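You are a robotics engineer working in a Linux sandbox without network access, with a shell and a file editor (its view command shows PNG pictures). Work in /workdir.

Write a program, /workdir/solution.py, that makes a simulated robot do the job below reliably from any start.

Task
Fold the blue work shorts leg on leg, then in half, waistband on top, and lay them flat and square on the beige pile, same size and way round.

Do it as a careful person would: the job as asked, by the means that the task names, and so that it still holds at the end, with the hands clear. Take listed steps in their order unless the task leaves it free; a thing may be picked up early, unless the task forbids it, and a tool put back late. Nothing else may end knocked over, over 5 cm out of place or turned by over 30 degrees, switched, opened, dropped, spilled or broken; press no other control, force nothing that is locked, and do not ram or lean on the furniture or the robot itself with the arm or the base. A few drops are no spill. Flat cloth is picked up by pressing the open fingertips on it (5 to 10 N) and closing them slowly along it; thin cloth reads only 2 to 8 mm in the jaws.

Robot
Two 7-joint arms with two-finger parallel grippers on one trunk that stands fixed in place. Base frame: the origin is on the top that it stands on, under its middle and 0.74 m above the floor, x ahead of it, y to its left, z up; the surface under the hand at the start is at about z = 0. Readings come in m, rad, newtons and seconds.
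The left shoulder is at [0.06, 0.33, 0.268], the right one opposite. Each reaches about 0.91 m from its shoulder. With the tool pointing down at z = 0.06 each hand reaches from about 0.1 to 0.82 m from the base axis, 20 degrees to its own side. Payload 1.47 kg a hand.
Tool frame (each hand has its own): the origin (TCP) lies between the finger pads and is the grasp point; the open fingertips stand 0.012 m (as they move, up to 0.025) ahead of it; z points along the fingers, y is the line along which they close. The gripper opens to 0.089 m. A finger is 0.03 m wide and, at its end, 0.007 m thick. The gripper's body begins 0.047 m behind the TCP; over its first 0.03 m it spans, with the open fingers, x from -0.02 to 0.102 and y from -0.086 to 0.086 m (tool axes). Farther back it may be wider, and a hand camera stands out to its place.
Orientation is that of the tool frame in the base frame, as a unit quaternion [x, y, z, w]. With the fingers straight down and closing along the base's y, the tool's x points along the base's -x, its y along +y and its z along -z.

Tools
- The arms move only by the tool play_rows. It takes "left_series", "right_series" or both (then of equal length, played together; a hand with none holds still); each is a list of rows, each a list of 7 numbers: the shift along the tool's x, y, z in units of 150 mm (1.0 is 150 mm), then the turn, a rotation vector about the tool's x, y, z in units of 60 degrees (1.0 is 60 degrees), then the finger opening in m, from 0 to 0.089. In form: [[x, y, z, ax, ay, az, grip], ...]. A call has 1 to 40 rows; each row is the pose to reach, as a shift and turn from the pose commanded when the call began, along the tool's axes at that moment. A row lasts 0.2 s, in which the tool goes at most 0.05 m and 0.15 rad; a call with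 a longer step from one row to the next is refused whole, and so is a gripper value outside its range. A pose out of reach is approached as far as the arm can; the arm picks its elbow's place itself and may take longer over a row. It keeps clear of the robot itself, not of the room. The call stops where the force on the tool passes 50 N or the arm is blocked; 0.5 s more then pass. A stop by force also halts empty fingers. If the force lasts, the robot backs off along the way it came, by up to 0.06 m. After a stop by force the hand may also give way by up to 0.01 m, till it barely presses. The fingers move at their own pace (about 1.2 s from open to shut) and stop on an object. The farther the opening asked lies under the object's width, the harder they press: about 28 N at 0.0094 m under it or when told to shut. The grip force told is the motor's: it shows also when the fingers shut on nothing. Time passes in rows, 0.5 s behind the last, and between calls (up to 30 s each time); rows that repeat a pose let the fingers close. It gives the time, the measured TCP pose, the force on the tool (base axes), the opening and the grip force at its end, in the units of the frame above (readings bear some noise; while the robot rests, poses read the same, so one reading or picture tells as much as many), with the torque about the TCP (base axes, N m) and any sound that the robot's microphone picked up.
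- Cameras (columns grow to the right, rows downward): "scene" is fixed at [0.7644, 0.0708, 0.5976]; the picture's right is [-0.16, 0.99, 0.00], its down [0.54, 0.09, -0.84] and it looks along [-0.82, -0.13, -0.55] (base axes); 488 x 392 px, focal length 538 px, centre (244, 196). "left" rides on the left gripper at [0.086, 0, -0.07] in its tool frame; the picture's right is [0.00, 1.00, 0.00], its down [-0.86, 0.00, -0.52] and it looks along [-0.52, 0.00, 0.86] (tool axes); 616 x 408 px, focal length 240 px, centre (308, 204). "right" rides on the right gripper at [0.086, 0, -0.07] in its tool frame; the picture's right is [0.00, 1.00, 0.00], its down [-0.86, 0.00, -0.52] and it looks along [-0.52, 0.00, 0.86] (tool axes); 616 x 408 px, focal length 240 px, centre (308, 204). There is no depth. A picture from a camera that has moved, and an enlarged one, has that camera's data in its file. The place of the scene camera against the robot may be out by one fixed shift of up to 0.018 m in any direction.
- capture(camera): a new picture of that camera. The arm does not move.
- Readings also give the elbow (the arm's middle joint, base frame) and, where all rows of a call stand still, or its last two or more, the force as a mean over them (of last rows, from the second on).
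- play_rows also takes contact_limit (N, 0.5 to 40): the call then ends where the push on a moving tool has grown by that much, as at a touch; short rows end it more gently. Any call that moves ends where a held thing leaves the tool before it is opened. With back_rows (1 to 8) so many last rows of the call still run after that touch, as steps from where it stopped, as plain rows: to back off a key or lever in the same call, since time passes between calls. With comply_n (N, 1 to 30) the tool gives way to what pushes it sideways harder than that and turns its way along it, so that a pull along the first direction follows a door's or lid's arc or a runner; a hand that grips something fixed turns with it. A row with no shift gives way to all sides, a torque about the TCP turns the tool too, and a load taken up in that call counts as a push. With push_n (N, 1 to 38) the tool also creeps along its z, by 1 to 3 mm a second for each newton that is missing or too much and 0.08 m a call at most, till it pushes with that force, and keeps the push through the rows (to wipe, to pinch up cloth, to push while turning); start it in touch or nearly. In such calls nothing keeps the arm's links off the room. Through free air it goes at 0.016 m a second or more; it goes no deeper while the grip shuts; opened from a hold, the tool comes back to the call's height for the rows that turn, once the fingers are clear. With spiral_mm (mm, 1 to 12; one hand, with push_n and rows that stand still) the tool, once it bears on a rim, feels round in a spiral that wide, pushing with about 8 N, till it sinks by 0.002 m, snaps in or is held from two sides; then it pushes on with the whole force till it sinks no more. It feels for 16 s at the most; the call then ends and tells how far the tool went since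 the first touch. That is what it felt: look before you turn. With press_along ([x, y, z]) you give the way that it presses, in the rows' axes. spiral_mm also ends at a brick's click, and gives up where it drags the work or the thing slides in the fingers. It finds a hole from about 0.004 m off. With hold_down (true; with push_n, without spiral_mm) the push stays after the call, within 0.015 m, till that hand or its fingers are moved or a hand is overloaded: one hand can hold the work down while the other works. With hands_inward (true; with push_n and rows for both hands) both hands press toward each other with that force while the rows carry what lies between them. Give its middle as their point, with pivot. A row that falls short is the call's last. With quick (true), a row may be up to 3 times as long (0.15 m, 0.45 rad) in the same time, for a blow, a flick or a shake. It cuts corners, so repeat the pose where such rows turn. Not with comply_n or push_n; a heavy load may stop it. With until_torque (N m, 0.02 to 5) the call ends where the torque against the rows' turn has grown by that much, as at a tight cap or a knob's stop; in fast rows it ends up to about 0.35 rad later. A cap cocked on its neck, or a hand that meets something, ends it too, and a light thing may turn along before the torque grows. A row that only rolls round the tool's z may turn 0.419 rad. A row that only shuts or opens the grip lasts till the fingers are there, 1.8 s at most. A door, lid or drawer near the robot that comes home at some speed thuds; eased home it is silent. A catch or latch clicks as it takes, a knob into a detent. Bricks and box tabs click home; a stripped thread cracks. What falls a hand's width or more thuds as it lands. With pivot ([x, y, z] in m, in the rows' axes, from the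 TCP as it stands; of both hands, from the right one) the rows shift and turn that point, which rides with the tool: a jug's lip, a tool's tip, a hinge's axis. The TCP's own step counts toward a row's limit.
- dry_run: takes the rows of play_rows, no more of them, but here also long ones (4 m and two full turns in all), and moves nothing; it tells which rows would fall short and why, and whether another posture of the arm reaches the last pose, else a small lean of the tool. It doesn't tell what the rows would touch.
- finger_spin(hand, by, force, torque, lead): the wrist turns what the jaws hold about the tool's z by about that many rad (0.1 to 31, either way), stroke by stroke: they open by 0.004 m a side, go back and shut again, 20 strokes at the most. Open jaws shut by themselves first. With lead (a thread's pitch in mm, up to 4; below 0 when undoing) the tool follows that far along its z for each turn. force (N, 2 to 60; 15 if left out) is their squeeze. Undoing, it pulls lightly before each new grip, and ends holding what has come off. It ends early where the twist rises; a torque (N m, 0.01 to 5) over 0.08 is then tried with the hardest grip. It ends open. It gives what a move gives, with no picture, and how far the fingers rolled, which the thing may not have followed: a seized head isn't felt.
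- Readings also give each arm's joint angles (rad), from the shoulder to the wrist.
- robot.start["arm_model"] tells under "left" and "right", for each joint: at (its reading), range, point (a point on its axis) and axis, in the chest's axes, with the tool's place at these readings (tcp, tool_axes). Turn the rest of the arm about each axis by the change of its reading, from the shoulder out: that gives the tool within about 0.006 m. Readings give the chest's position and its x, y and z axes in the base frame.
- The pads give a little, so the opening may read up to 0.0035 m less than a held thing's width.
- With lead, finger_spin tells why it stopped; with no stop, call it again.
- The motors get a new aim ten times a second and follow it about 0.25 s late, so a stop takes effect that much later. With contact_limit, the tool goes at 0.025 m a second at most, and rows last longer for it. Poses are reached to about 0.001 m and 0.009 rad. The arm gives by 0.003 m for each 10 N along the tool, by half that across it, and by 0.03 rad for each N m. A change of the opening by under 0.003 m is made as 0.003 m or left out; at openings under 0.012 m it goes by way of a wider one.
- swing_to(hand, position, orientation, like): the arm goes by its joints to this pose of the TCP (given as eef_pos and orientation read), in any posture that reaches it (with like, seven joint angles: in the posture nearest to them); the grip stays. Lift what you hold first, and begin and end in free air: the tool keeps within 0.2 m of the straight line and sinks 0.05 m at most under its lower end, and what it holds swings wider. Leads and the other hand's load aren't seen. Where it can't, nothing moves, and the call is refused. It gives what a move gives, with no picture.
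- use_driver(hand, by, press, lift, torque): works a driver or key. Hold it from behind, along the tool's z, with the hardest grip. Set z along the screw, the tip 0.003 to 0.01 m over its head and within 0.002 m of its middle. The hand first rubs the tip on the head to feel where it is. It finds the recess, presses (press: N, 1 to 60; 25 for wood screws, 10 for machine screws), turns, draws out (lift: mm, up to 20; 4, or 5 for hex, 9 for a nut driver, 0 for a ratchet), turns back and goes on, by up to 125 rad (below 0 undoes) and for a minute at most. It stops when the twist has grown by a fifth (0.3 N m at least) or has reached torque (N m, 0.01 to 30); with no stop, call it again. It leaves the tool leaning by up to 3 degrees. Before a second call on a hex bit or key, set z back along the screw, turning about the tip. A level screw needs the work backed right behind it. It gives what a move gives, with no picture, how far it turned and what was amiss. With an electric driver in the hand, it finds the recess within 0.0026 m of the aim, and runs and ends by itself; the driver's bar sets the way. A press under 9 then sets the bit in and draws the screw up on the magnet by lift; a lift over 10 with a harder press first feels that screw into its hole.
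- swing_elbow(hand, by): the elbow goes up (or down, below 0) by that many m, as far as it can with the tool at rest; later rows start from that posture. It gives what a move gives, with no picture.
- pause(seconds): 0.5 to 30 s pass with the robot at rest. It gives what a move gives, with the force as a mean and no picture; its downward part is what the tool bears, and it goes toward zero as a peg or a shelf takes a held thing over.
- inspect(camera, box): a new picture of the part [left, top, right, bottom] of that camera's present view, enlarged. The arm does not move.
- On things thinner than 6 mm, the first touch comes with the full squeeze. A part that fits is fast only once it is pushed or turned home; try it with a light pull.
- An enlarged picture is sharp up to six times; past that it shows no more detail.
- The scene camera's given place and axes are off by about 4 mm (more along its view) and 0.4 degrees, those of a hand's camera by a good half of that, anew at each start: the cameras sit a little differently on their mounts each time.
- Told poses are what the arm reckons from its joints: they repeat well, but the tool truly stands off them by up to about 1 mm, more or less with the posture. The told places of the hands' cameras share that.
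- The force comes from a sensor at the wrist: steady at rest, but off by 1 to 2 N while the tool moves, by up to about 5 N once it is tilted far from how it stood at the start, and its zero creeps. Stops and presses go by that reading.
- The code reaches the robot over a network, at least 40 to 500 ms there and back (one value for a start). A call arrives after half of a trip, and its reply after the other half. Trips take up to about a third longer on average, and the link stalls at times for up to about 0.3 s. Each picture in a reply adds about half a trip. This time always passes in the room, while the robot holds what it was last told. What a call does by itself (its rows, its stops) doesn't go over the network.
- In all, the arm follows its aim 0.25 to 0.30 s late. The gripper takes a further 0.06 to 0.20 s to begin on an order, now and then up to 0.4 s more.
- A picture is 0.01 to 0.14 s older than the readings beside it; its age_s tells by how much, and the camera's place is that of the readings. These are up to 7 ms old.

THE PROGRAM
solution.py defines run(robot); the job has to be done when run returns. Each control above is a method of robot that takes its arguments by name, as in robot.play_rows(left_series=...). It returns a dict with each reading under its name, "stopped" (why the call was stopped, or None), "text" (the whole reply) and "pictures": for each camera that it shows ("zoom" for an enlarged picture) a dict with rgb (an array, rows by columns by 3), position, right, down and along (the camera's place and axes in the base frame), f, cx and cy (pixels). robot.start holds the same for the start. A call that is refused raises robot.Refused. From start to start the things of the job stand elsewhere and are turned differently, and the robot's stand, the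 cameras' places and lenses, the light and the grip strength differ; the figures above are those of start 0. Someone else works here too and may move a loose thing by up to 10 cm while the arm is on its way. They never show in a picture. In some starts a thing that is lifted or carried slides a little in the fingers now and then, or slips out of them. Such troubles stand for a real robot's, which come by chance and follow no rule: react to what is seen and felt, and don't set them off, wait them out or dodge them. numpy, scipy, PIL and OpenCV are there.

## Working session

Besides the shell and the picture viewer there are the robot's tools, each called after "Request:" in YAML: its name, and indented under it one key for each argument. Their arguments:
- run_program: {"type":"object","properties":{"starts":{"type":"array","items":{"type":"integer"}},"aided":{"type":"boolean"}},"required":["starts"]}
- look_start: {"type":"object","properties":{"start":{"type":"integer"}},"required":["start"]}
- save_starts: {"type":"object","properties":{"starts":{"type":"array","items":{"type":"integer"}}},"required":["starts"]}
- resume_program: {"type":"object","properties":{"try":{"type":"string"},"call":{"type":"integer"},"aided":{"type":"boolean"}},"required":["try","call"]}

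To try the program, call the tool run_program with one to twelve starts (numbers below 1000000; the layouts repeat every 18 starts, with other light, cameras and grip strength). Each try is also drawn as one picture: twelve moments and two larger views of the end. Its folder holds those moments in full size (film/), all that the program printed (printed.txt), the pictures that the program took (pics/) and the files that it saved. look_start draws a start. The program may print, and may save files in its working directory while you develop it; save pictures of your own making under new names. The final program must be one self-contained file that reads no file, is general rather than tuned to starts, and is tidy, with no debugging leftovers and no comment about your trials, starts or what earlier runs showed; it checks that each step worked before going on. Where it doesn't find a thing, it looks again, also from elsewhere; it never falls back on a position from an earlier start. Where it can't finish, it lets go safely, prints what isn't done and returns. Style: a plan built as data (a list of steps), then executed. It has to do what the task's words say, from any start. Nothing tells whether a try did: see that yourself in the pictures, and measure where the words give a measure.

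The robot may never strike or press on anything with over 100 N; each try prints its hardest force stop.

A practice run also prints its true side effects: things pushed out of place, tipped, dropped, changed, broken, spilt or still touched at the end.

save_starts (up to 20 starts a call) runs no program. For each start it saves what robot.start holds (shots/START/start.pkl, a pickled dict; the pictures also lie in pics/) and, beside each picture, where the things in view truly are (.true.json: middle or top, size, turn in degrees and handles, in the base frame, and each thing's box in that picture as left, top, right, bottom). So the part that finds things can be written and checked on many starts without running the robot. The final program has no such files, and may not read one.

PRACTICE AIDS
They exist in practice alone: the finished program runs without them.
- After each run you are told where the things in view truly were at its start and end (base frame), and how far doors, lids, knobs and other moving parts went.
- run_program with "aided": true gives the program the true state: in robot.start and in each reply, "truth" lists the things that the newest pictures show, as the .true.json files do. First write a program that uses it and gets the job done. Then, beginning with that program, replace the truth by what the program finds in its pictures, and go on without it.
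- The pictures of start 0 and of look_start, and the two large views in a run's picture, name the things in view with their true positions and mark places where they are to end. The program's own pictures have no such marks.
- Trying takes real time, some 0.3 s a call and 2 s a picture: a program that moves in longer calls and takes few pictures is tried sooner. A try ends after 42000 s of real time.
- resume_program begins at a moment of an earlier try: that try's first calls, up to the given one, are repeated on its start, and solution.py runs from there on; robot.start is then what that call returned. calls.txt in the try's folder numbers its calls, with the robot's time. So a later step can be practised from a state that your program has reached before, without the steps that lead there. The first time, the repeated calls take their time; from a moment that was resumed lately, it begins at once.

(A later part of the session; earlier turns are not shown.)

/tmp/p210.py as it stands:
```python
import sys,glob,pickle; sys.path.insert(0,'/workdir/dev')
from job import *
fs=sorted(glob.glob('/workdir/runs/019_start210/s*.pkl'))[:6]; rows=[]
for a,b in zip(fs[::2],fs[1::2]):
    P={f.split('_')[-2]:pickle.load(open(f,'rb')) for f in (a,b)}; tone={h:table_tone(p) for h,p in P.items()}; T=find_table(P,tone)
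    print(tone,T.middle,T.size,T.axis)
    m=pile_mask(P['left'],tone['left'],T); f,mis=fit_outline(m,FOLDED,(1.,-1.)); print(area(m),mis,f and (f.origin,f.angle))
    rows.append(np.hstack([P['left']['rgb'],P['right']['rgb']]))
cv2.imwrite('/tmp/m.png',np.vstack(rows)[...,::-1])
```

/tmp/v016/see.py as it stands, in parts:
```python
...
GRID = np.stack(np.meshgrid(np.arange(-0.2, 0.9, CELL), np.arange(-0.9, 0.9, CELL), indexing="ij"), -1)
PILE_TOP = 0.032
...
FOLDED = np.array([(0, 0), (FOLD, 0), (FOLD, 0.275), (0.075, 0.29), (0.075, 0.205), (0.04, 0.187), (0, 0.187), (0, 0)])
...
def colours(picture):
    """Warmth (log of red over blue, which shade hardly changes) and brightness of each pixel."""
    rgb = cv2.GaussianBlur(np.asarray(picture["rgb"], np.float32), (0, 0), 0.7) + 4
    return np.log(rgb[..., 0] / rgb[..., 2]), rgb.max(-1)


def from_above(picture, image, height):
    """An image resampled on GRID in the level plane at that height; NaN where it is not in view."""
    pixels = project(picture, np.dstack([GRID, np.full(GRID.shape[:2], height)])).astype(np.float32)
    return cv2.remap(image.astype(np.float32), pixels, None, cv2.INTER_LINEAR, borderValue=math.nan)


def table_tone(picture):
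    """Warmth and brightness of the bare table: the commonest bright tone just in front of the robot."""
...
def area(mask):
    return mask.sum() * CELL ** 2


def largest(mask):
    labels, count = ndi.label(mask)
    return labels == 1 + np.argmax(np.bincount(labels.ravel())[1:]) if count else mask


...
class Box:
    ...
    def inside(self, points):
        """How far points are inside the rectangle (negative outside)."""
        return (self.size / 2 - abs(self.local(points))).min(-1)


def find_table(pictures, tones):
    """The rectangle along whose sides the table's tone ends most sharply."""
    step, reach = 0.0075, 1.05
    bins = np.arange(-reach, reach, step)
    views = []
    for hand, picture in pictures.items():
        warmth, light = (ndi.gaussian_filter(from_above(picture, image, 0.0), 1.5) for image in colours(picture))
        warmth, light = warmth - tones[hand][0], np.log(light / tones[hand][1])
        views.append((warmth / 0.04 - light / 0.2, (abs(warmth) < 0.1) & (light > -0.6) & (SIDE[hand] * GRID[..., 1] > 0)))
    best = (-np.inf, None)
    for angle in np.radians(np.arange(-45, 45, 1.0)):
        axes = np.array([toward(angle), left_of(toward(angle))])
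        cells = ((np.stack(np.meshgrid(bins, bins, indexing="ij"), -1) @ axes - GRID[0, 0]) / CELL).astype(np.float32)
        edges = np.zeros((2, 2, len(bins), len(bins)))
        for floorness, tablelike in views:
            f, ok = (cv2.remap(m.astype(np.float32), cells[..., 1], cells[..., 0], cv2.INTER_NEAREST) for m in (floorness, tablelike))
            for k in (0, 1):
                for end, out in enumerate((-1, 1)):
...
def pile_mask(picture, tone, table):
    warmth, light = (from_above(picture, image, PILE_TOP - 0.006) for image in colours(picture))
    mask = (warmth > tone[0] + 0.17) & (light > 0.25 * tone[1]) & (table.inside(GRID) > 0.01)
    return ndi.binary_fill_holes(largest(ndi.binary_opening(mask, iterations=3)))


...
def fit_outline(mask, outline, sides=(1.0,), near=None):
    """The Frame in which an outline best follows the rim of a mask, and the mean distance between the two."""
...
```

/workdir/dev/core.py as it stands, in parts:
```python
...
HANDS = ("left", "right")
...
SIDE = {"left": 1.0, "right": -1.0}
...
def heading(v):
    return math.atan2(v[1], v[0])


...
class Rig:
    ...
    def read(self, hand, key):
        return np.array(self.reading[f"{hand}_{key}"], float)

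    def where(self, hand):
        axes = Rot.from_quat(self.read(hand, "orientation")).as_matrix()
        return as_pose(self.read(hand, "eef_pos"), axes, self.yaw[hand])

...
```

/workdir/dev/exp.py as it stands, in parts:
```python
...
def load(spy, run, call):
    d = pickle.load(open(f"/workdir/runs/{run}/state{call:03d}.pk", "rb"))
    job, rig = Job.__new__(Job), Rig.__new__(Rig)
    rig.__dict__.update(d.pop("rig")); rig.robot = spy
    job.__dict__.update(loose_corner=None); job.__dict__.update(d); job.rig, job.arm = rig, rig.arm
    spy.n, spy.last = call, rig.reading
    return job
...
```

View /tmp/m1.png

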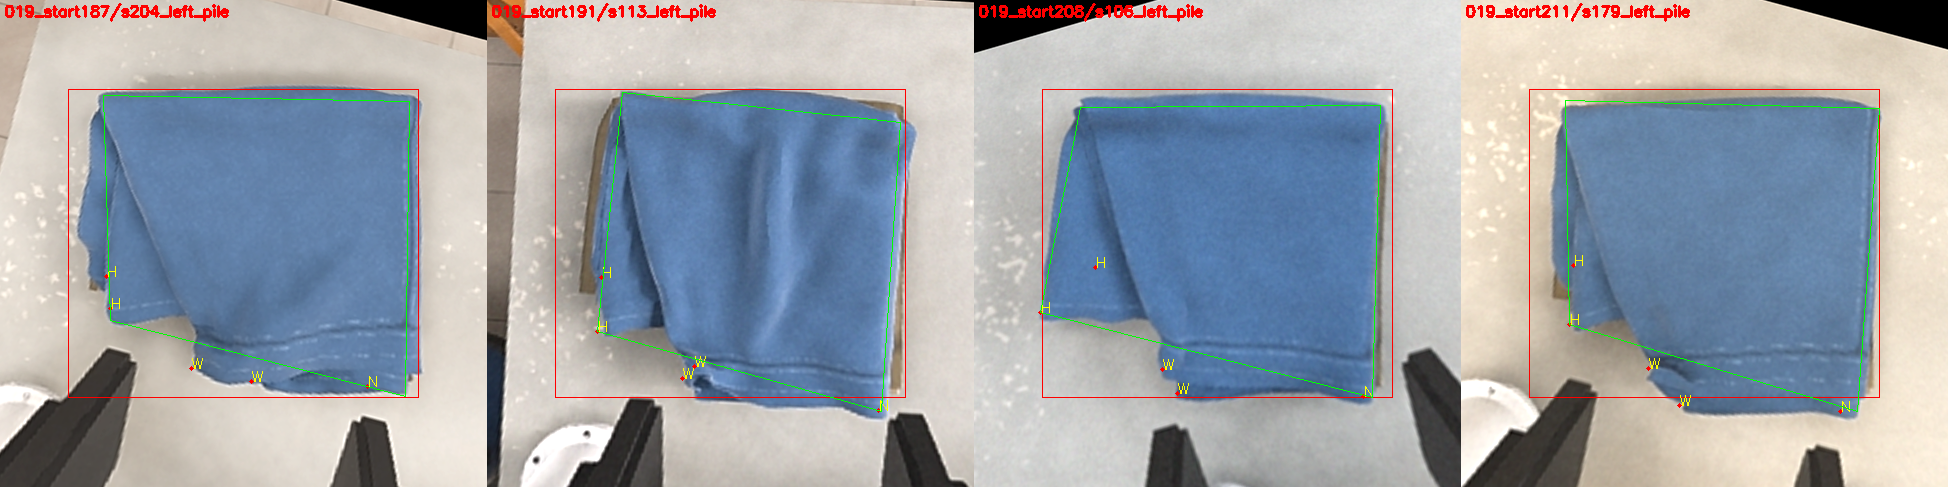

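View /tmp/m.png

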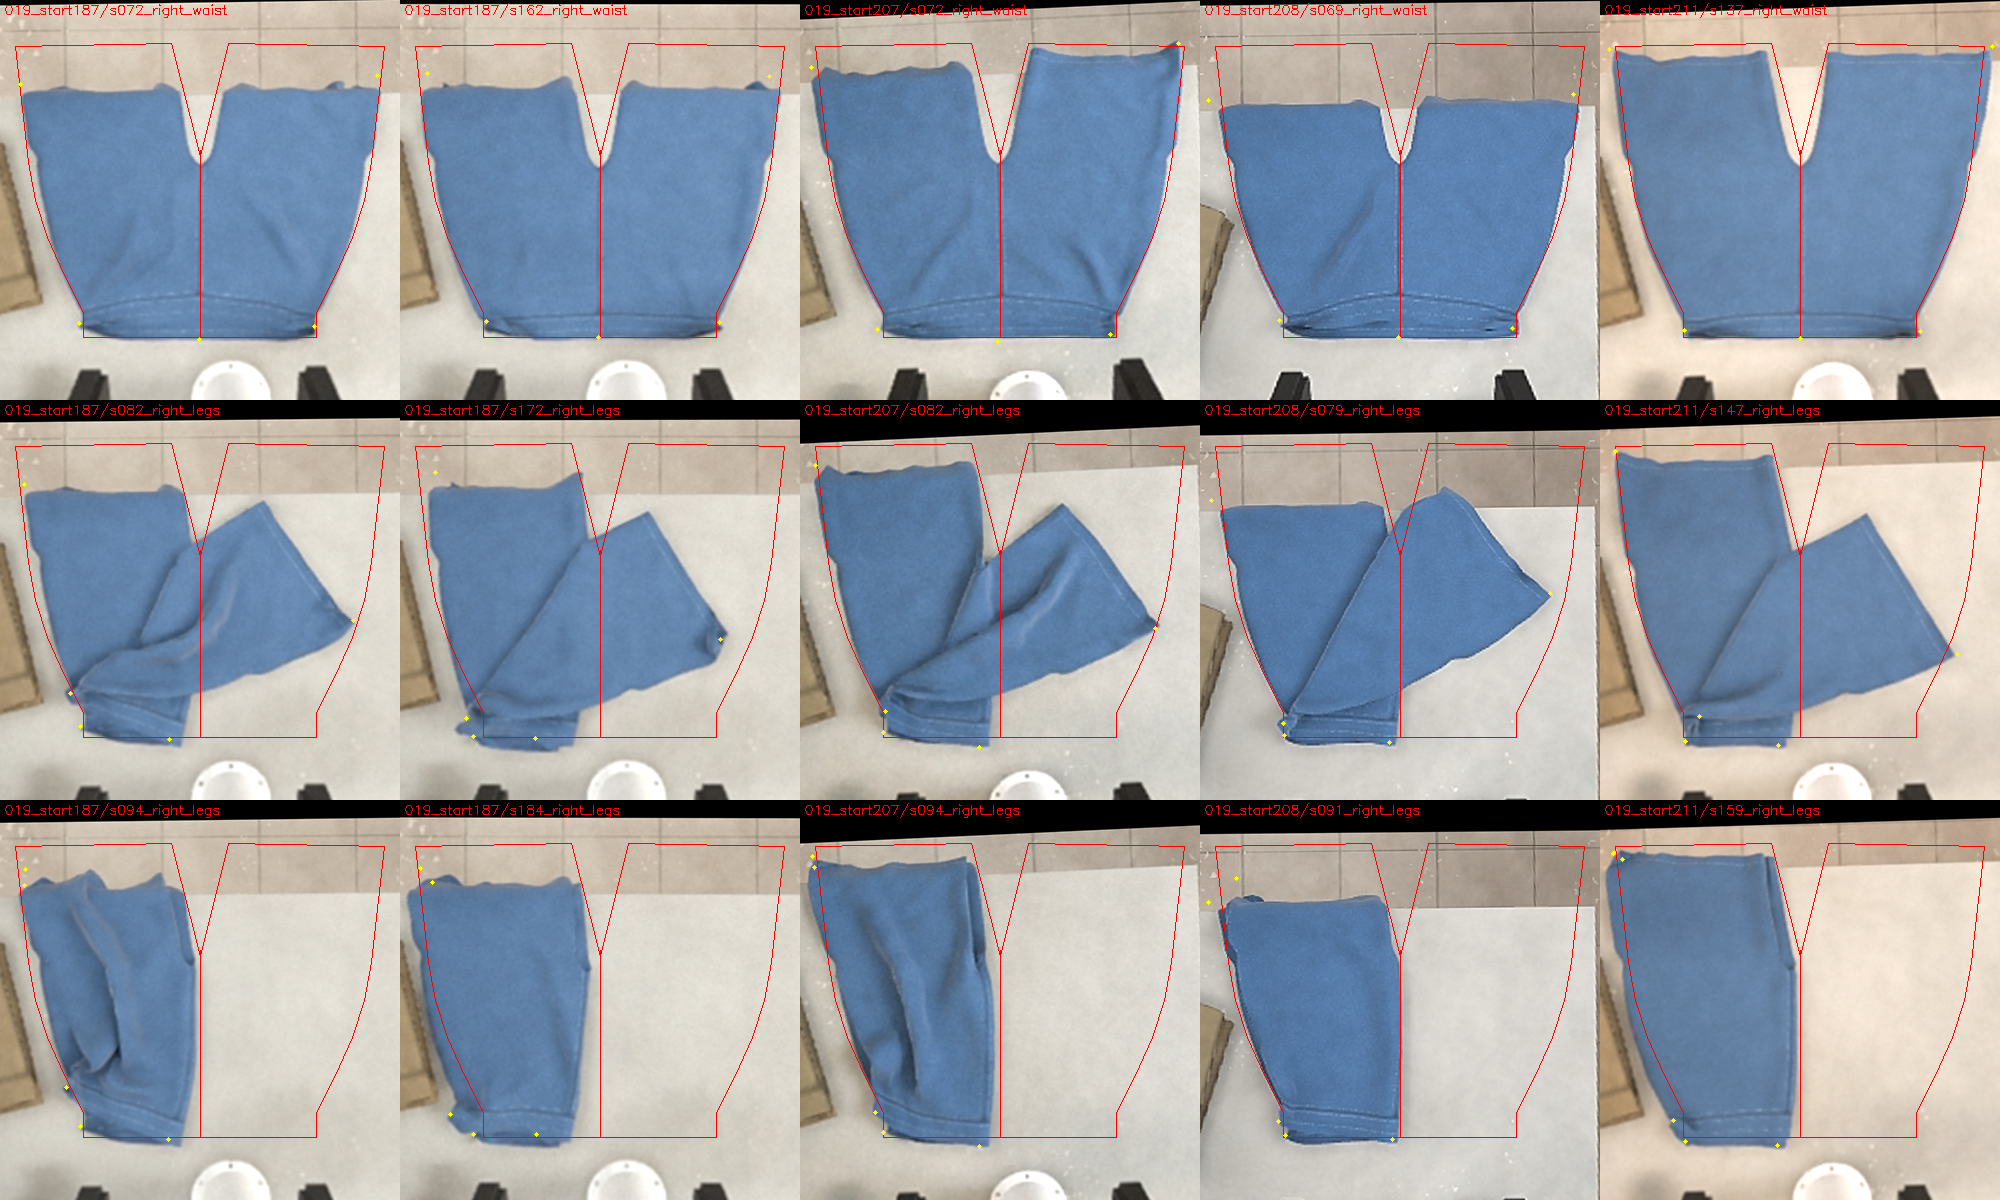

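```bash
cd /workdir; cat > /tmp/blobs.py <<'E'
import sys,glob,pickle,time; sys.path.insert(0,'/workdir/dev')
from job import *
from multiprocessing import Pool
np.set_printoptions(precision=3,suppress=True,linewidth=200)
def one(d):
    fs=sorted(glob.glob(d+'/s*_round.pkl'))[:2]
    if len(fs)<2: return ''
    P={f.split('_')[-2]:pickle.load(open(f,'rb')) for f in fs}
    if set(P)!=set(HANDS) or P['left']['position'][2]<0.5: return ''
    out=d[14:]+f" L{int(d.split('start')[1].split('_')[0])%18} "
    for h,p in P.items():
        tone=table_tone(p)
        warmth, light = (from_above(p, image, PILE_TOP - 0.006) for image in colours(p))
        m=ndi.binary_opening((warmth > tone[0] + 0.17) & (light > 0.25 * tone[1]),iterations=3)
        lab,n=ndi.label(m)
        for k in range(1,n+1):
            b=lab==k
            if area(b)>0.03:
                out+=f" {h[0]}:{area(b):.3f}"
                if area(b)<0.12: out+=f"/{fit_outline(ndi.binary_fill_holes(b),FOLDED,(1.,-1.))[1]:.4f}"
    return out
with Pool(6) as p:
    for o in p.map(one,sorted(glob.glob('/workdir/runs/0*'))):
        if o: print(o)
E
nproc; time python3 /tmp/blobs.py; python3 /tmp/p210.py
```

```text
2
011_start110 L2  l:0.083/0.0038 l:0.072/0.0033 r:0.051/0.0038 r:0.036/0.0372 r:0.074/0.0049
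011_start21 L3  l:0.072/0.0037 l:0.032/0.0407 r:0.210 r:0.073/0.0045
011_start55 L1  l:0.030/0.0408 l:0.072/0.0038 r:0.097/0.0045 r:0.076/0.0070
011_start76 L4  l:0.033/0.0199 l:0.038/0.0482 l:0.032/0.0481 l:0.072/0.0038 r:0.248 r:0.073/0.0045
011_start90 L0  l:0.164 l:0.077/0.0074 r:0.097/0.0281 r:0.075/0.0064 r:0.038/0.0700
012_start126 L0  l:0.117/0.0177 l:0.074/0.0055 r:0.045/0.0379 r:0.075/0.0068 r:0.049/0.0675
012_start127 L1  l:0.044/0.0202 l:0.075/0.0058 r:0.075/0.0188 r:0.073/0.0051
012_start129 L3  l:0.073/0.0040 r:0.145 r:0.074/0.0051
012_start130 L4  l:0.032/0.0195 l:0.030/0.0555 l:0.074/0.0046 r:0.127 r:0.076/0.0066
012_start140 L14  l:0.081/0.0038 l:0.074/0.0045 r:0.057/0.0038 r:0.041/0.0333 r:0.074/0.0050
013_start144 L0  l:0.248 l:0.076/0.0066 r:0.169 r:0.077/0.0073
013_start146 L2  l:0.084/0.0038 l:0.074/0.0044 r:0.055/0.0038 r:0.037/0.0375 r:0.075/0.0055
013_start147 L3  l:0.035/0.0431 l:0.073/0.0044 r:0.158 r:0.074/0.0049
013_start148 L4  l:0.033/0.0202 l:0.036/0.0459 l:0.032/0.0465 l:0.073/0.0040 r:0.128 r:0.076/0.0066
013_start160 L16  l:0.103/0.0214 l:0.032/0.0355 l:0.076/0.0063 l:0.038/0.0486 r:0.284 r:0.077/0.0075
016_start162 L0  l:0.254 l:0.077/0.0078 l:0.032/0.0674 r:0.116/0.0206 r:0.076/0.0062 r:0.046/0.0673
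016_start164 L2  l:0.087/0.0038 l:0.073/0.0041 r:0.049/0.0044 r:0.037/0.0369 r:0.073/0.0047
016_start165 L3  l:0.074/0.0045 r:0.074/0.0050
016_start166 L4  l:0.032/0.0204 l:0.039/0.0215 l:0.073/0.0040 r:0.055/0.0157 r:0.075/0.0057
016_start178 L16  l:0.037/0.0420 l:0.033/0.0355 l:0.075/0.0056 r:0.125 r:0.074/0.0054
018_start169 L7  l:0.034/0.0380 l:0.073/0.0037 l:0.042/0.0340 r:0.052/0.0040 r:0.073/0.0046
018_start198 L0  l:0.280 l:0.076/0.0070 r:0.100/0.0271 r:0.076/0.0070 r:0.043/0.0695
018_start203 L5  l:0.031/0.0200 l:0.031/0.0512 l:0.032/0.0474 l:0.075/0.0052 r:0.176 r:0.074/0.0052
018_start204 L6  l:0.034/0.0439 l:0.073/0.0038 r:0.172 r:0.075/0.0057
018_start206 L8  l:0.069/0.0140 l:0.074/0.0049 r:0.062/0.0062 r:0.073/0.0043
018_start209 L11  l:0.065/0.0160 l:0.072/0.0035 l:0.040/0.0351 r:0.058/0.0049 r:0.035/0.0431 r:0.074/0.0054
019_start187 L7  l:0.038/0.0348 l:0.073/0.0041 l:0.040/0.0348 r:0.070/0.0038 r:0.034/0.0427 r:0.074/0.0047
019_start191 L11  l:0.073/0.0045 l:0.041/0.0351 r:0.072/0.0045
019_start207 L9  l:0.048/0.0319 l:0.071/0.0034 l:0.035/0.0379 r:0.198 r:0.073/0.0045
019_start208 L10  l:0.030/0.0502 l:0.072/0.0034 r:0.105/0.0038 r:0.072/0.0038
019_start210 L12  l:0.031/0.0202 l:0.031/0.0492 l:0.074/0.0052 r:0.110/0.0077 r:0.076/0.0069
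019_start211 L13  l:0.072/0.0033 r:0.148 r:0.073/0.0045
{'left': (np.float64(-0.007499999999999675), np.float32(174.34937)), 'right': (np.float64(0.0725000000000004), np.float32(168.82074))} [ 0.25125 -0.1725 ] [0.6975 0.735 ] [1. 0.]
0.00171875 0.14062023061685427 (array([-0.11564394, -0.47289549]), np.float64(-1.0480466843146186))
{'left': (np.float64(-0.007499999999999675), np.float32(173.62589)), 'right': (np.float64(0.0725000000000004), np.float32(160.2914))} [ 0.25125 -0.1725 ] [0.6975 0.735 ] [1. 0.]
0.00185625 0.13426502560883424 (array([-0.07981615, -0.45509292]), np.float64(-1.1444206157730363))
{'left': (np.float64(-0.007499999999999675), np.float32(164.13048)), 'right': (np.float64(0.0725000000000004), np.float32(165.03104))} [ 0.25125 -0.165  ] [0.6975 0.72  ] [1. 0.]
0.0037187500000000003 0.09968888010106985 (array([-0.01628677,  0.2079294 ]), np.float64(-1.784762882552279))
real	0m13.319s
user	0m23.884s
sys	0m1.539s
```

View /tmp/m.png

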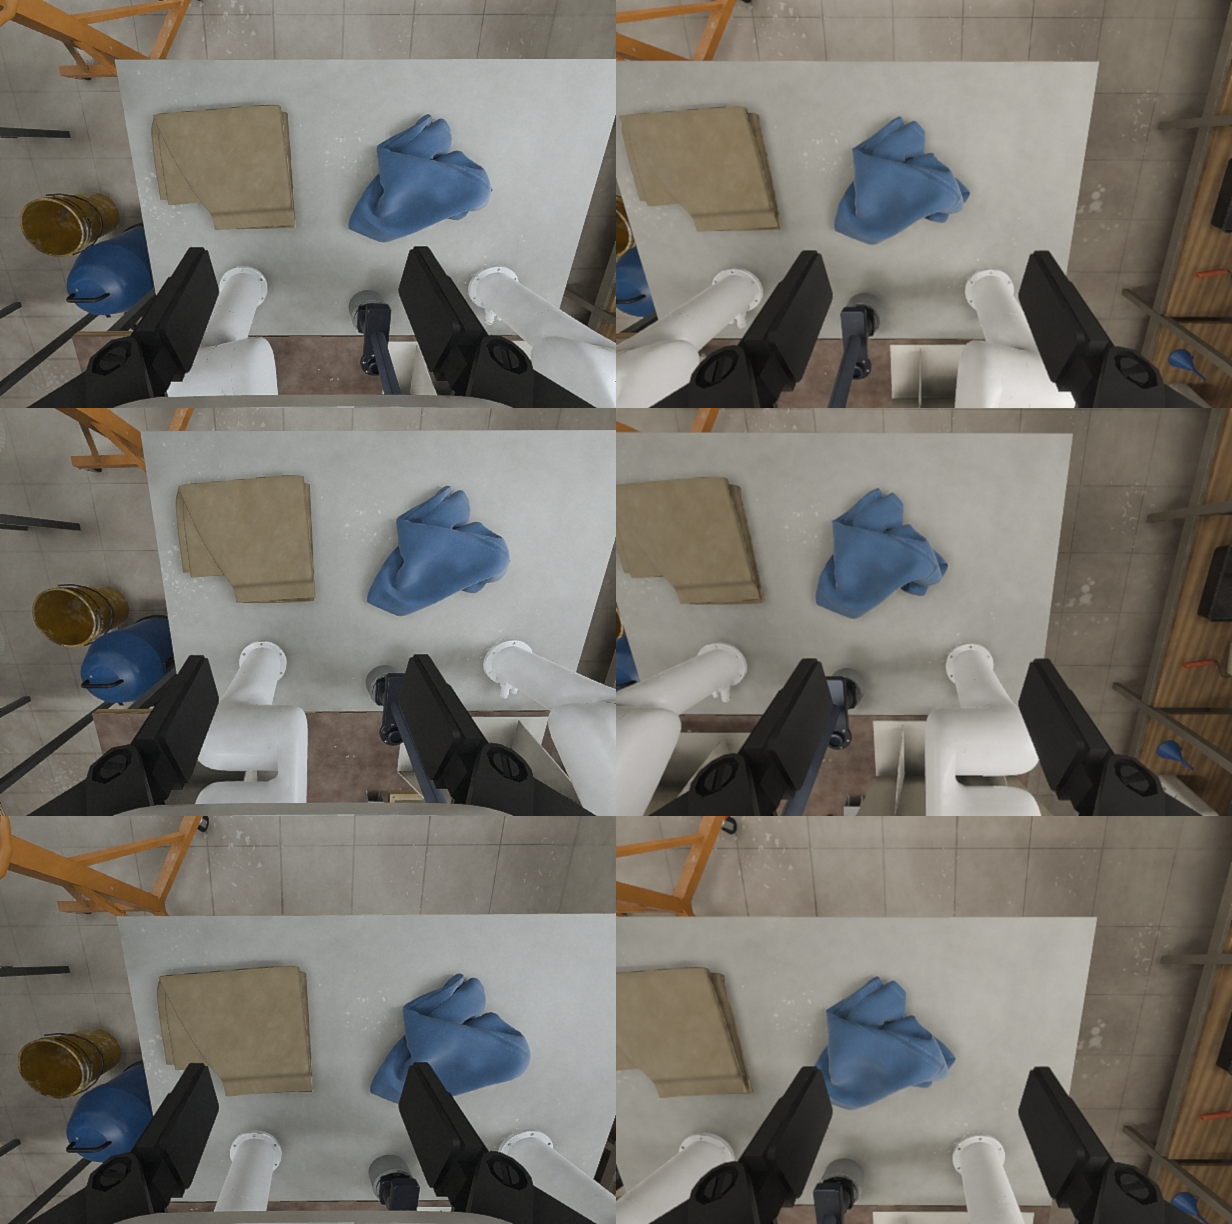

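```bash
cd /workdir; python3 - <<'E'
import re
s=open('dev/see.py').read()
s=s.replace('''def find_table(pictures, tones):
    """The rectangle along whose sides the table's tone ends most sharply."""
''','''def warm_mask(picture, tone):
    warmth, light = (from_above(picture, image, PILE_TOP - 0.006) for image in colours(picture))
    return ndi.binary_opening((warmth > tone[0] + 0.17) & (light > 0.25 * tone[1]), iterations=3)


def find_table(pictures, tones):
    """The rectangle along whose sides the table's tone ends most sharply. The pile's rim is left out of that:
    it is the largest warm patch that lies wholly near the robot."""
''')
s=s.replace('''        views.append((warmth / 0.04 - light / 0.2, (abs(warmth) < 0.1) & (light > -0.6) & (SIDE[hand] * GRID[..., 1] > 0)))
''','''        warm = warm_mask(picture, tones[hand])
        far = warm & (np.linalg.norm(GRID - (0.35, 0.0), axis=-1) > 0.7)
        pile = ndi.binary_dilation(largest(warm & ~ndi.binary_propagation(far, mask=warm)), iterations=8)
        views.append((np.where(pile, math.nan, warmth / 0.04 - light / 0.2),
                      (pile | (abs(warmth) < 0.1) & (light > -0.6)) & (SIDE[hand] * GRID[..., 1] > 0)))
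''')
s=s.replace('''    warmth, light = (from_above(picture, image, PILE_TOP - 0.006) for image in colours(picture))
    mask = (warmth > tone[0] + 0.17) & (light > 0.25 * tone[1]) & (table.inside(GRID) > 0.01)
    return ndi.binary_fill_holes(largest(ndi.binary_opening(mask, iterations=3)))
''','''    return ndi.binary_fill_holes(largest(warm_mask(picture, tone) & (table.inside(GRID) > 0.01)))
''')
open('dev/see.py','w').write(s)
E
cat > /tmp/tabs.py <<'E'
import sys,glob,pickle,time; sys.path.insert(0,'/workdir/dev')
from job import *
from multiprocessing import Pool
np.set_printoptions(precision=3,suppress=True,linewidth=200)
def one(d):
    fs=sorted(glob.glob(d+'/s*_round.pkl'))[:2]
    if len(fs)<2: return ''
    P={f.split('_')[-2]:pickle.load(open(f,'rb')) for f in fs}
    if set(P)!=set(HANDS) or P['left']['position'][2]<0.5: return ''
    out=f"L{int(d.split('start')[1].split('_')[0])%18:02d} "+d[14:]
    tone={h:table_tone(p) for h,p in P.items()}; T=find_table(P,tone)
    fits=[fit_outline(pile_mask(p,tone[h],T),FOLDED,(1.,-1.)) for h,p in P.items()]; f,m=min(fits,key=lambda x:x[1])
    return out+f" {T.middle} {T.size} {math.degrees(heading(T.axis)):.0f} pile {f.origin} {math.degrees(f.angle):.1f} {f.side} {m:.4f}"
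with Pool(2) as p:
    for o in sorted(p.map(one,sorted(glob.glob('/workdir/runs/0*')))):
        if o: print(o)
E
time python3 /tmp/tabs.py
```

```text
L00 011_start90 [ 0.293 -0.169] [0.69  1.103] 0 pile [ 0.455 -0.255] 177.7 1.0 0.0064
L00 012_start126 [ 0.296 -0.165] [0.698 1.11 ] 0 pile [ 0.457 -0.238] 177.7 1.0 0.0055
L00 013_start144 [ 0.293 -0.165] [0.69 1.11] 0 pile [ 0.458 -0.242] 177.4 1.0 0.0066
L00 016_start162 [ 0.293 -0.161] [0.69  1.088] 0 pile [ 0.456 -0.251] 177.3 1.0 0.0062
L00 018_start198 [ 0.296 -0.169] [0.698 1.103] 0 pile [ 0.452 -0.243] 177.7 1.0 0.0070
L01 011_start55 [0.251 0.124] [0.698 1.088] 0 pile [0.234 0.235] -5.8 1.0 0.0038
L01 012_start127 [0.251 0.12 ] [0.698 1.095] 0 pile [0.229 0.224] -5.8 1.0 0.0051
L02 011_start110 [0.263 0.114] [0.69  1.088] -45 pile [0.286 0.262] -27.6 1.0 0.0033
L02 013_start146 [0.263 0.114] [0.69  1.103] -45 pile [0.29  0.262] -27.6 1.0 0.0044
L02 016_start164 [0.268 0.119] [0.69  1.088] -45 pile [0.293 0.262] -27.4 1.0 0.0041
L03 011_start21 [ 0.251 -0.082] [0.698 1.095] 0 pile [0.23  0.037] 8.0 1.0 0.0037
L03 012_start129 [ 0.251 -0.086] [0.698 1.103] 0 pile [0.231 0.035] 7.8 1.0 0.0040
L03 013_start147 [ 0.256 -0.082] [0.69  1.088] 1 pile [0.231 0.035] 7.9 1.0 0.0044
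L03 016_start165 [ 0.259 -0.086] [0.698 1.103] 0 pile [0.233 0.034] 7.7 1.0 0.0045
L04 011_start76 [0.251 0.015] [0.698 1.11 ] 0 pile [0.186 0.12 ] -12.4 1.0 0.0038
L04 012_start130 [0.251 0.019] [0.698 1.103] 0 pile [0.185 0.12 ] -12.8 1.0 0.0046
L04 013_start148 [0.255 0.015] [0.69 1.11] 0 pile [0.186 0.121] -12.8 1.0 0.0040
L04 016_start166 [0.255 0.019] [0.69  1.103] 0 pile [0.186 0.121] -12.8 1.0 0.0040
L05 018_start203 [0.251 0.019] [0.698 1.103] 0 pile [0.251 0.058] 9.3 1.0 0.0052
L06 018_start204 [ 0.259 -0.086] [0.698 1.103] 0 pile [ 0.279 -0.063] 17.8 1.0 0.0038
L07 018_start169 [ 0.203 -0.135] [0.69  1.095] 0 pile [ 0.226 -0.022] 14.6 1.0 0.0037
L07 019_start187 [ 0.206 -0.135] [0.698 1.095] 0 pile [ 0.234 -0.021] 15.3 1.0 0.0041
L08 018_start206 [ 0.255 -0.086] [0.69  1.103] 0 pile [0.157 0.019] -7.1 1.0 0.0043
L09 019_start207 [ 0.257 -0.086] [0.69  1.095] 1 pile [ 0.234 -0.018] 15.6 1.0 0.0034
L10 019_start208 [0.255 0.019] [0.69  1.103] 0 pile [0.18  0.143] -16.7 1.0 0.0034
L11 018_start209 [ 0.206 -0.135] [0.698 1.095] 0 pile [0.185 0.035] 2.3 1.0 0.0035
L11 019_start191 [ 0.203 -0.142] [0.69  1.095] 0 pile [0.185 0.025] 2.1 1.0 0.0045
L12 019_start210 [0.251 0.015] [0.698 1.11 ] 0 pile [0.244 0.195] 4.5 1.0 0.0052
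L13 019_start211 [ 0.255 -0.086] [0.69  1.088] 0 pile [ 0.216 -0.026] 15.0 1.0 0.0033
L14 012_start140 [0.268 0.119] [0.69  1.088] -45 pile [0.307 0.344] -50.4 1.0 0.0045
L16 013_start160 [0.253 0.121] [0.705 1.103] 1 pile [0.217 0.238] -10.5 1.0 0.0063
L16 016_start178 [0.257 0.117] [0.698 1.095] 1 pile [0.215 0.225] -9.7 1.0 0.0054
real	0m21.511s
user	0m38.704s
sys	0m3.006s
```

```bash
cd /workdir; cat dev/dbg.py; grep -hE "short|reach|meet" runs/01[689]*/log.txt | cut -c1-420 | head -40
```

```text
"""logging wrapper for practice runs"""
import os, pickle, sys, json, traceback
import numpy as np, cv2
START = int(os.getcwd().split("start")[-1].split("_")[0]) if "start" in os.getcwd() else -1
np.set_printoptions(precision=3, suppress=True, linewidth=220)
class Spy:
    def __init__(s, robot):
        s.robot, s.start, s.Refused = robot, robot.start, robot.Refused
        s.truth = robot.start.get("truth"); s.n = 0; s.tag = ""; s.last = robot.start; s.f = open("log.txt", "w")
    def log(s, *a):
        print(f"[{s.n} t{s.last['t']}]", *a, file=s.f, flush=True)
    def blue(s):
        b = [t for t in s.truth or [] if "blue" in t["name"]]
        return b[0] if b else None
    def __getattr__(s, name):
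        fn = getattr(s.robot, name)
        def call(**kw):
            s.n += 1
            r = fn(**kw)
            if r.get("truth") and name in ("capture", "inspect"): s.truth = r["truth"]
            if "t" in r:
                s.last = r
                hs = [h for h in ("left", "right") if h + "_series" in kw or kw.get("hand") == h]
                rows = len(kw.get("left_series") or kw.get("right_series") or [])
                s.log("  .", name, rows or kw.get("by", ""), *(f"{h[0]} p{np.array(r[h+'_eef_pos'])} F{r[h+'_wrist_force']} w{r[h+'_width']} q{np.round(r[h+'_joint angles'],2)}" for h in hs), r["stopped"] or "")
                odd = [l for l in r["text"].split("\n") if ":" not in l[:24] or "sound" in l[:24]]
                if odd: s.log("  ..", " | ".join(odd)[:400])
            for cam, p in (r.get("pictures") or {}).items():
                n = f"s{s.n:03d}_{cam}_{s.tag}"
                cv2.imwrite(n + ".png", np.ascontiguousarray(np.asarray(p["rgb"])[..., ::-1]))
                pickle.dump(dict(p, truth=r.get("truth"), last={k: v for k, v in s.last.items() if k not in ("pictures", "text")}), open(n + ".pkl", "wb"))
                b = s.blue() if r.get("truth") else None
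                s.log("pic", n, b and {k: b[k] for k in ("own_corners", "neck", "lies_open", "top_z")})
            return r
        return call
[92 t188.8]   .. left hand out of reach, approached as far as the arm can: row 17 (row 17: the arm would meet the other arm; short by 0.013 m and 0.0 rad) | left joints allow a turn about the tool's z of: [3.142, -3.84] | right joints allow a turn about the tool's z of: [1.571, -4.887]
[98 t196.3] end Mon Dec 28 13:17:05 2026 4145.271260499954 [{'name': 'blue work shorts', 'centre': [0.285, -0.379, 0.044], 'corners': [[0.178, -0.514, 0.051], [0.308, -0.564, 0.044], [0.443, -0.251, 0.051], [0.197, -0.242, 0.044]], 'top_z': 0.083, 'own_corners': [[0.317, -0.536, 0.034], [0.308, -0.564, 0.044], [0.444, -0.437, 0.04], [0.417, -0.421, 0.064]], 'lies_open': 0.3, 'neck': [0.443, -0.251, 0.051]}, {'name': 
[95 t205.9] end Mon Dec 28 13:21:30 2026 4410.398050785065 [{'name': 'blue work shorts', 'centre': [0.502, 0.307, 0.043], 'corners': [[0.545, 0.146, 0.053], [0.658, 0.381, 0.047], [0.519, 0.511, 0.034], [0.31, 0.247, 0.052]], 'top_z': 0.069, 'own_corners': [[0.516, 0.461, 0.035], [0.519, 0.511, 0.034], [0.395, 0.414, 0.053], [0.393, 0.39, 0.061]], 'lies_open': 0.31, 'neck': [0.31, 0.247, 0.052]}, {'name': 'folded bei
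[109 t239.7] end Mon Dec 28 13:26:01 2026 4681.419102668762 [{'name': 'blue work shorts', 'centre': [0.376, 0.183, 0.042], 'corners': [[0.5, 0.069, 0.064], [0.46, 0.343, 0.036], [0.27, 0.348, 0.054], [0.262, 0.014, 0.047]], 'top_z': 0.071, 'own_corners': [[0.313, 0.331, 0.033], [0.273, 0.346, 0.041], [0.226, 0.202, 0.051], [0.255, 0.177, 0.067]], 'lies_open': 0.31, 'neck': [0.262, 0.014, 0.047]}, {'name': 'folded bei
[104 t211.0] end Mon Dec 28 13:16:30 2026 4110.270352125168 [{'name': 'blue work shorts', 'centre': [0.374, 0.215, 0.042], 'corners': [[0.517, 0.316, 0.052], [0.341, 0.418, 0.027], [0.21, 0.106, 0.05], [0.456, 0.071, 0.047]], 'top_z': 0.074, 'own_corners': [[0.34, 0.373, 0.033], [0.341, 0.418, 0.027], [0.24, 0.282, 0.048], [0.261, 0.273, 0.067]], 'lies_open': 0.31, 'neck': [0.213, 0.11, 0.059]}, {'name': 'folded beig
[18 t24.0] end Mon Dec 28 12:09:20 2026 81.11025261878967 [{'name': 'blue work shorts', 'centre': [0.257, -0.231, 0.027], 'corners': [[0.416, -0.231, 0.002], [0.183, -0.053, 0.006], [0.119, -0.136, 0.002], [0.227, -0.379, 0.02]], 'top_z': 0.085, 'own_corners': [[0.221, -0.186, 0.001], [0.205, -0.31, 0.001], [0.212, -0.252, 0.013], [0.17, -0.214, 0.001]], 'lies_open': 0.24, 'neck': [0.208, -0.365, 0.033]}, {'name': 'f
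[97 t199.6] end Mon Dec 28 13:20:25 2026 4345.828927278519 [{'name': 'blue work shorts', 'centre': [0.404, 0.338, 0.042], 'corners': [[0.531, 0.468, 0.034], [0.352, 0.519, 0.044], [0.234, 0.225, 0.046], [0.493, 0.197, 0.06]], 'top_z': 0.073, 'own_corners': [[0.391, 0.485, 0.034], [0.352, 0.519, 0.044], [0.259, 0.392, 0.047], [0.281, 0.396, 0.065]], 'lies_open': 0.31, 'neck': [0.236, 0.237, 0.058]}, {'name': 'folded b
[19 t43.5]   .. left hand out of reach, approached as far as the arm can: row 1 | the left forearm leant on something, up to 31 N
[119 t241.9] end Mon Dec 28 14:56:48 2026 3623.6134481430054 [{'name': 'blue work shorts', 'centre': [0.339, 0.143, 0.042], 'corners': [[0.476, 0.043, 0.055], [0.398, 0.315, 0.05], [0.206, 0.267, 0.043], [0.225, -0.023, 0.04]], 'top_z': 0.076, 'own_corners': [[0.252, 0.271, 0.034], [0.206, 0.267, 0.043], [0.181, 0.156, 0.046], [0.194, 0.155, 0.058]], 'lies_open': 0.31, 'neck': [0.225, -0.023, 0.051]}, {'name': 'folde
[79 t174.2]   .. left hand out of reach, approached as far as the arm can: row 2 (row 2: the arm would meet the other arm; short by 0.01 m and 0.0 rad) | left joints allow a turn about the tool's z of: [0.873, -2.793]
[80 t175.2]   .. left hand out of reach, approached as far as the arm can: row 1 (row 1: the arm would meet the other arm; short by 0.018 m and 0.0 rad) | left joints allow a turn about the tool's z of: [0.0, -2.793]
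[91 t202.1]   .. left hand out of reach, approached as far as the arm can: row 18 (row 18: the arm would meet the other arm; short by 0.015 m and 0.0 rad) | left joints allow a turn about the tool's z of: [3.142, -3.316] | right joints allow a turn about the tool's z of: [1.396, -4.712]
[97 t209.7] end Mon Dec 28 14:49:40 2026 3196.6723001003265 [{'name': 'blue work shorts', 'centre': [0.303, -0.385, 0.042], 'corners': [[0.187, -0.53, 0.042], [0.362, -0.541, 0.037], [0.469, -0.267, 0.042], [0.198, -0.253, 0.046]], 'top_z': 0.073, 'own_corners': [[0.33, -0.521, 0.033], [0.362, -0.541, 0.037], [0.46, -0.445, 0.021], [0.445, -0.449, 0.055]], 'lies_open': 0.31, 'neck': [0.467, -0.27, 0.052]}, {'name': '
[107 t211.4] end Mon Dec 28 14:51:04 2026 3280.4339661598206 [{'name': 'blue work shorts', 'centre': [0.377, 0.228, 0.044], 'corners': [[0.5, 0.119, 0.042], [0.459, 0.364, 0.062], [0.264, 0.355, 0.046], [0.236, 0.087, 0.045]], 'top_z': 0.08, 'own_corners': [[0.334, 0.349, 0.033], [0.259, 0.344, 0.041], [0.242, 0.259, 0.046], [0.229, 0.28, 0.056]], 'lies_open': 0.29, 'neck': [0.235, 0.103, 0.054]}, {'name': 'folded be
[215 t453.6] end Mon Dec 28 16:00:56 2026 7472.059207439423 [{'name': 'blue work shorts', 'centre': [0.386, 0.121, 0.045], 'corners': [[0.526, 0.085, 0.061], [0.41, 0.319, 0.043], [0.216, 0.103, 0.029], [0.291, -0.074, 0.044]], 'top_z': 0.091, 'own_corners': [[0.338, 0.274, 0.032], [0.267, 0.242, 0.034], [0.282, 0.086, 0.054], [0.229, 0.099, 0.054]], 'lies_open': 0.33, 'neck': [0.28, -0.054, 0.057]}, {'name': 'folded
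[144 t300.7] end Mon Dec 28 15:14:37 2026 4692.5154349803925 [{'name': 'blue work shorts', 'centre': [0.327, 0.139, 0.045], 'corners': [[0.464, 0.277, 0.04], [0.247, 0.285, 0.039], [0.163, 0.034, 0.044], [0.413, -0.005, 0.069]], 'top_z': 0.076, 'own_corners': [[0.247, 0.285, 0.039], [0.288, 0.29, 0.034], [0.202, 0.242, 0.045], [0.214, 0.174, 0.052]], 'lies_open': 0.31, 'neck': [0.166, 0.063, 0.046]}, {'name': 'folded
[185 t346.4] end Mon Dec 28 15:27:15 2026 5450.503089904785 [{'name': 'blue work shorts', 'centre': [0.36, -0.21, 0.004], 'corners': [[0.538, -0.387, 0.005], [0.582, 0.025, -0.073], [0.166, -0.115, 0.022], [0.326, -0.525, 0.011]], 'top_z': 0.049, 'own_corners': [[0.326, -0.525, 0.011], [0.582, 0.025, -0.073], [0.184, -0.1, 0.015], [0.184, -0.111, 0.045]], 'lies_open': 0.6, 'neck': [0.172, -0.271, 0.018]}, {'name': 'f
[204 t415.3] end Mon Dec 28 18:21:12 2026 7114.753753185272 [{'name': 'blue work shorts', 'centre': [0.342, 0.14, 0.043], 'corners': [[0.483, 0.048, 0.059], [0.416, 0.317, 0.052], [0.222, 0.258, 0.049], [0.224, -0.017, 0.043]], 'top_z': 0.069, 'own_corners': [[0.232, 0.261, 0.042], [0.259, 0.272, 0.034], [0.199, 0.176, 0.045], [0.201, 0.121, 0.05]], 'lies_open': 0.31, 'neck': [0.224, 0.018, 0.046]}, {'name': 'folded 
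[113 t227.9] TROUBLE an edge of the shorts is 2.1 cm off the pile's
[190 t377.4]   .. right hand out of reach, approached as far as the arm can: row 7 (row 7: the arm would meet the robot's body; short by 0.004 m and 0.017 rad) | right joints allow a turn about the tool's z of: [0.0, 0.0]
[192 t380.0]   .. right hand out of reach, approached as far as the arm can: row 1 (row 1: the arm would meet the robot's body; short by 0.004 m and 0.017 rad) | right joints allow a turn about the tool's z of: [0.0, 0.0]
[210 t413.2] end Mon Dec 28 18:17:58 2026 6919.615900278091 [{'name': 'blue work shorts', 'centre': [0.41, -0.186, 0.0], 'corners': [[0.586, -0.283, -0.058], [0.569, -0.019, -0.085], [0.196, -0.092, 0.015], [0.214, -0.315, 0.033]], 'top_z': 0.042, 'own_corners': [[0.605, -0.065, -0.068], [0.567, -0.023, -0.096], [0.209, -0.087, 0.026], [0.315, -0.342, 0.01]], 'lies_open': 0.44, 'neck': [0.171, -0.274, 0.029]}, {'name
[145 t309.4] end Mon Dec 28 17:45:15 2026 4957.398308038712 [{'name': 'blue work shorts', 'centre': [0.229, -0.343, 0.008], 'corners': [[0.469, -0.521, 0.014], [0.12, 0.027, 0.014], [0.082, 0.017, 0.011], [0.136, -0.598, 0.029]], 'top_z': 0.045, 'own_corners': [[0.469, -0.521, 0.014], [0.107, 0.034, 0.013], [0.38, -0.284, 0.001], [0.22, -0.593, 0.02]], 'lies_open': 0.56, 'neck': [0.32, -0.446, 0.001]}, {'name': 'fold
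[106 t233.2] end Mon Dec 28 17:24:25 2026 3706.9134130477905 [{'name': 'blue work shorts', 'centre': [0.365, 0.23, 0.043], 'corners': [[0.506, 0.333, 0.06], [0.338, 0.419, 0.039], [0.182, 0.152, 0.049], [0.433, 0.072, 0.061]], 'top_z': 0.075, 'own_corners': [[0.364, 0.36, 0.033], [0.338, 0.419, 0.039], [0.234, 0.32, 0.051], [0.258, 0.327, 0.044]], 'lies_open': 0.3, 'neck': [0.185, 0.159, 0.056]}, {'name': 'folded bei
[185 t206.8] end Mon Dec 28 16:33:56 2026 678.1728203296661 [{'name': 'blue work shorts', 'centre': [0.333, -0.112, 0.027], 'corners': [[0.49, -0.109, 0.014], [0.245, 0.06, 0.006], [0.188, -0.028, 0.002], [0.314, -0.262, 0.02]], 'top_z': 0.086, 'own_corners': [[0.293, -0.07, 0.002], [0.286, -0.194, 0.001], [0.289, -0.137, 0.013], [0.244, -0.102, 0.001]], 'lies_open': 0.24, 'neck': [0.293, -0.249, 0.034]}, {'name': 'f
[179 t348.6] end Mon Dec 28 18:06:02 2026 6204.143921375275 [{'name': 'blue work shorts', 'centre': [0.324, 0.14, 0.041], 'corners': [[0.468, 0.037, 0.051], [0.401, 0.313, 0.053], [0.207, 0.257, 0.042], [0.198, -0.015, 0.041]], 'top_z': 0.065, 'own_corners': [[0.207, 0.257, 0.042], [0.259, 0.267, 0.033], [0.187, 0.178, 0.061], [0.162, 0.142, 0.042]], 'lies_open': 0.32, 'neck': [0.194, 0.0, 0.049]}, {'name': 'folded b
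```

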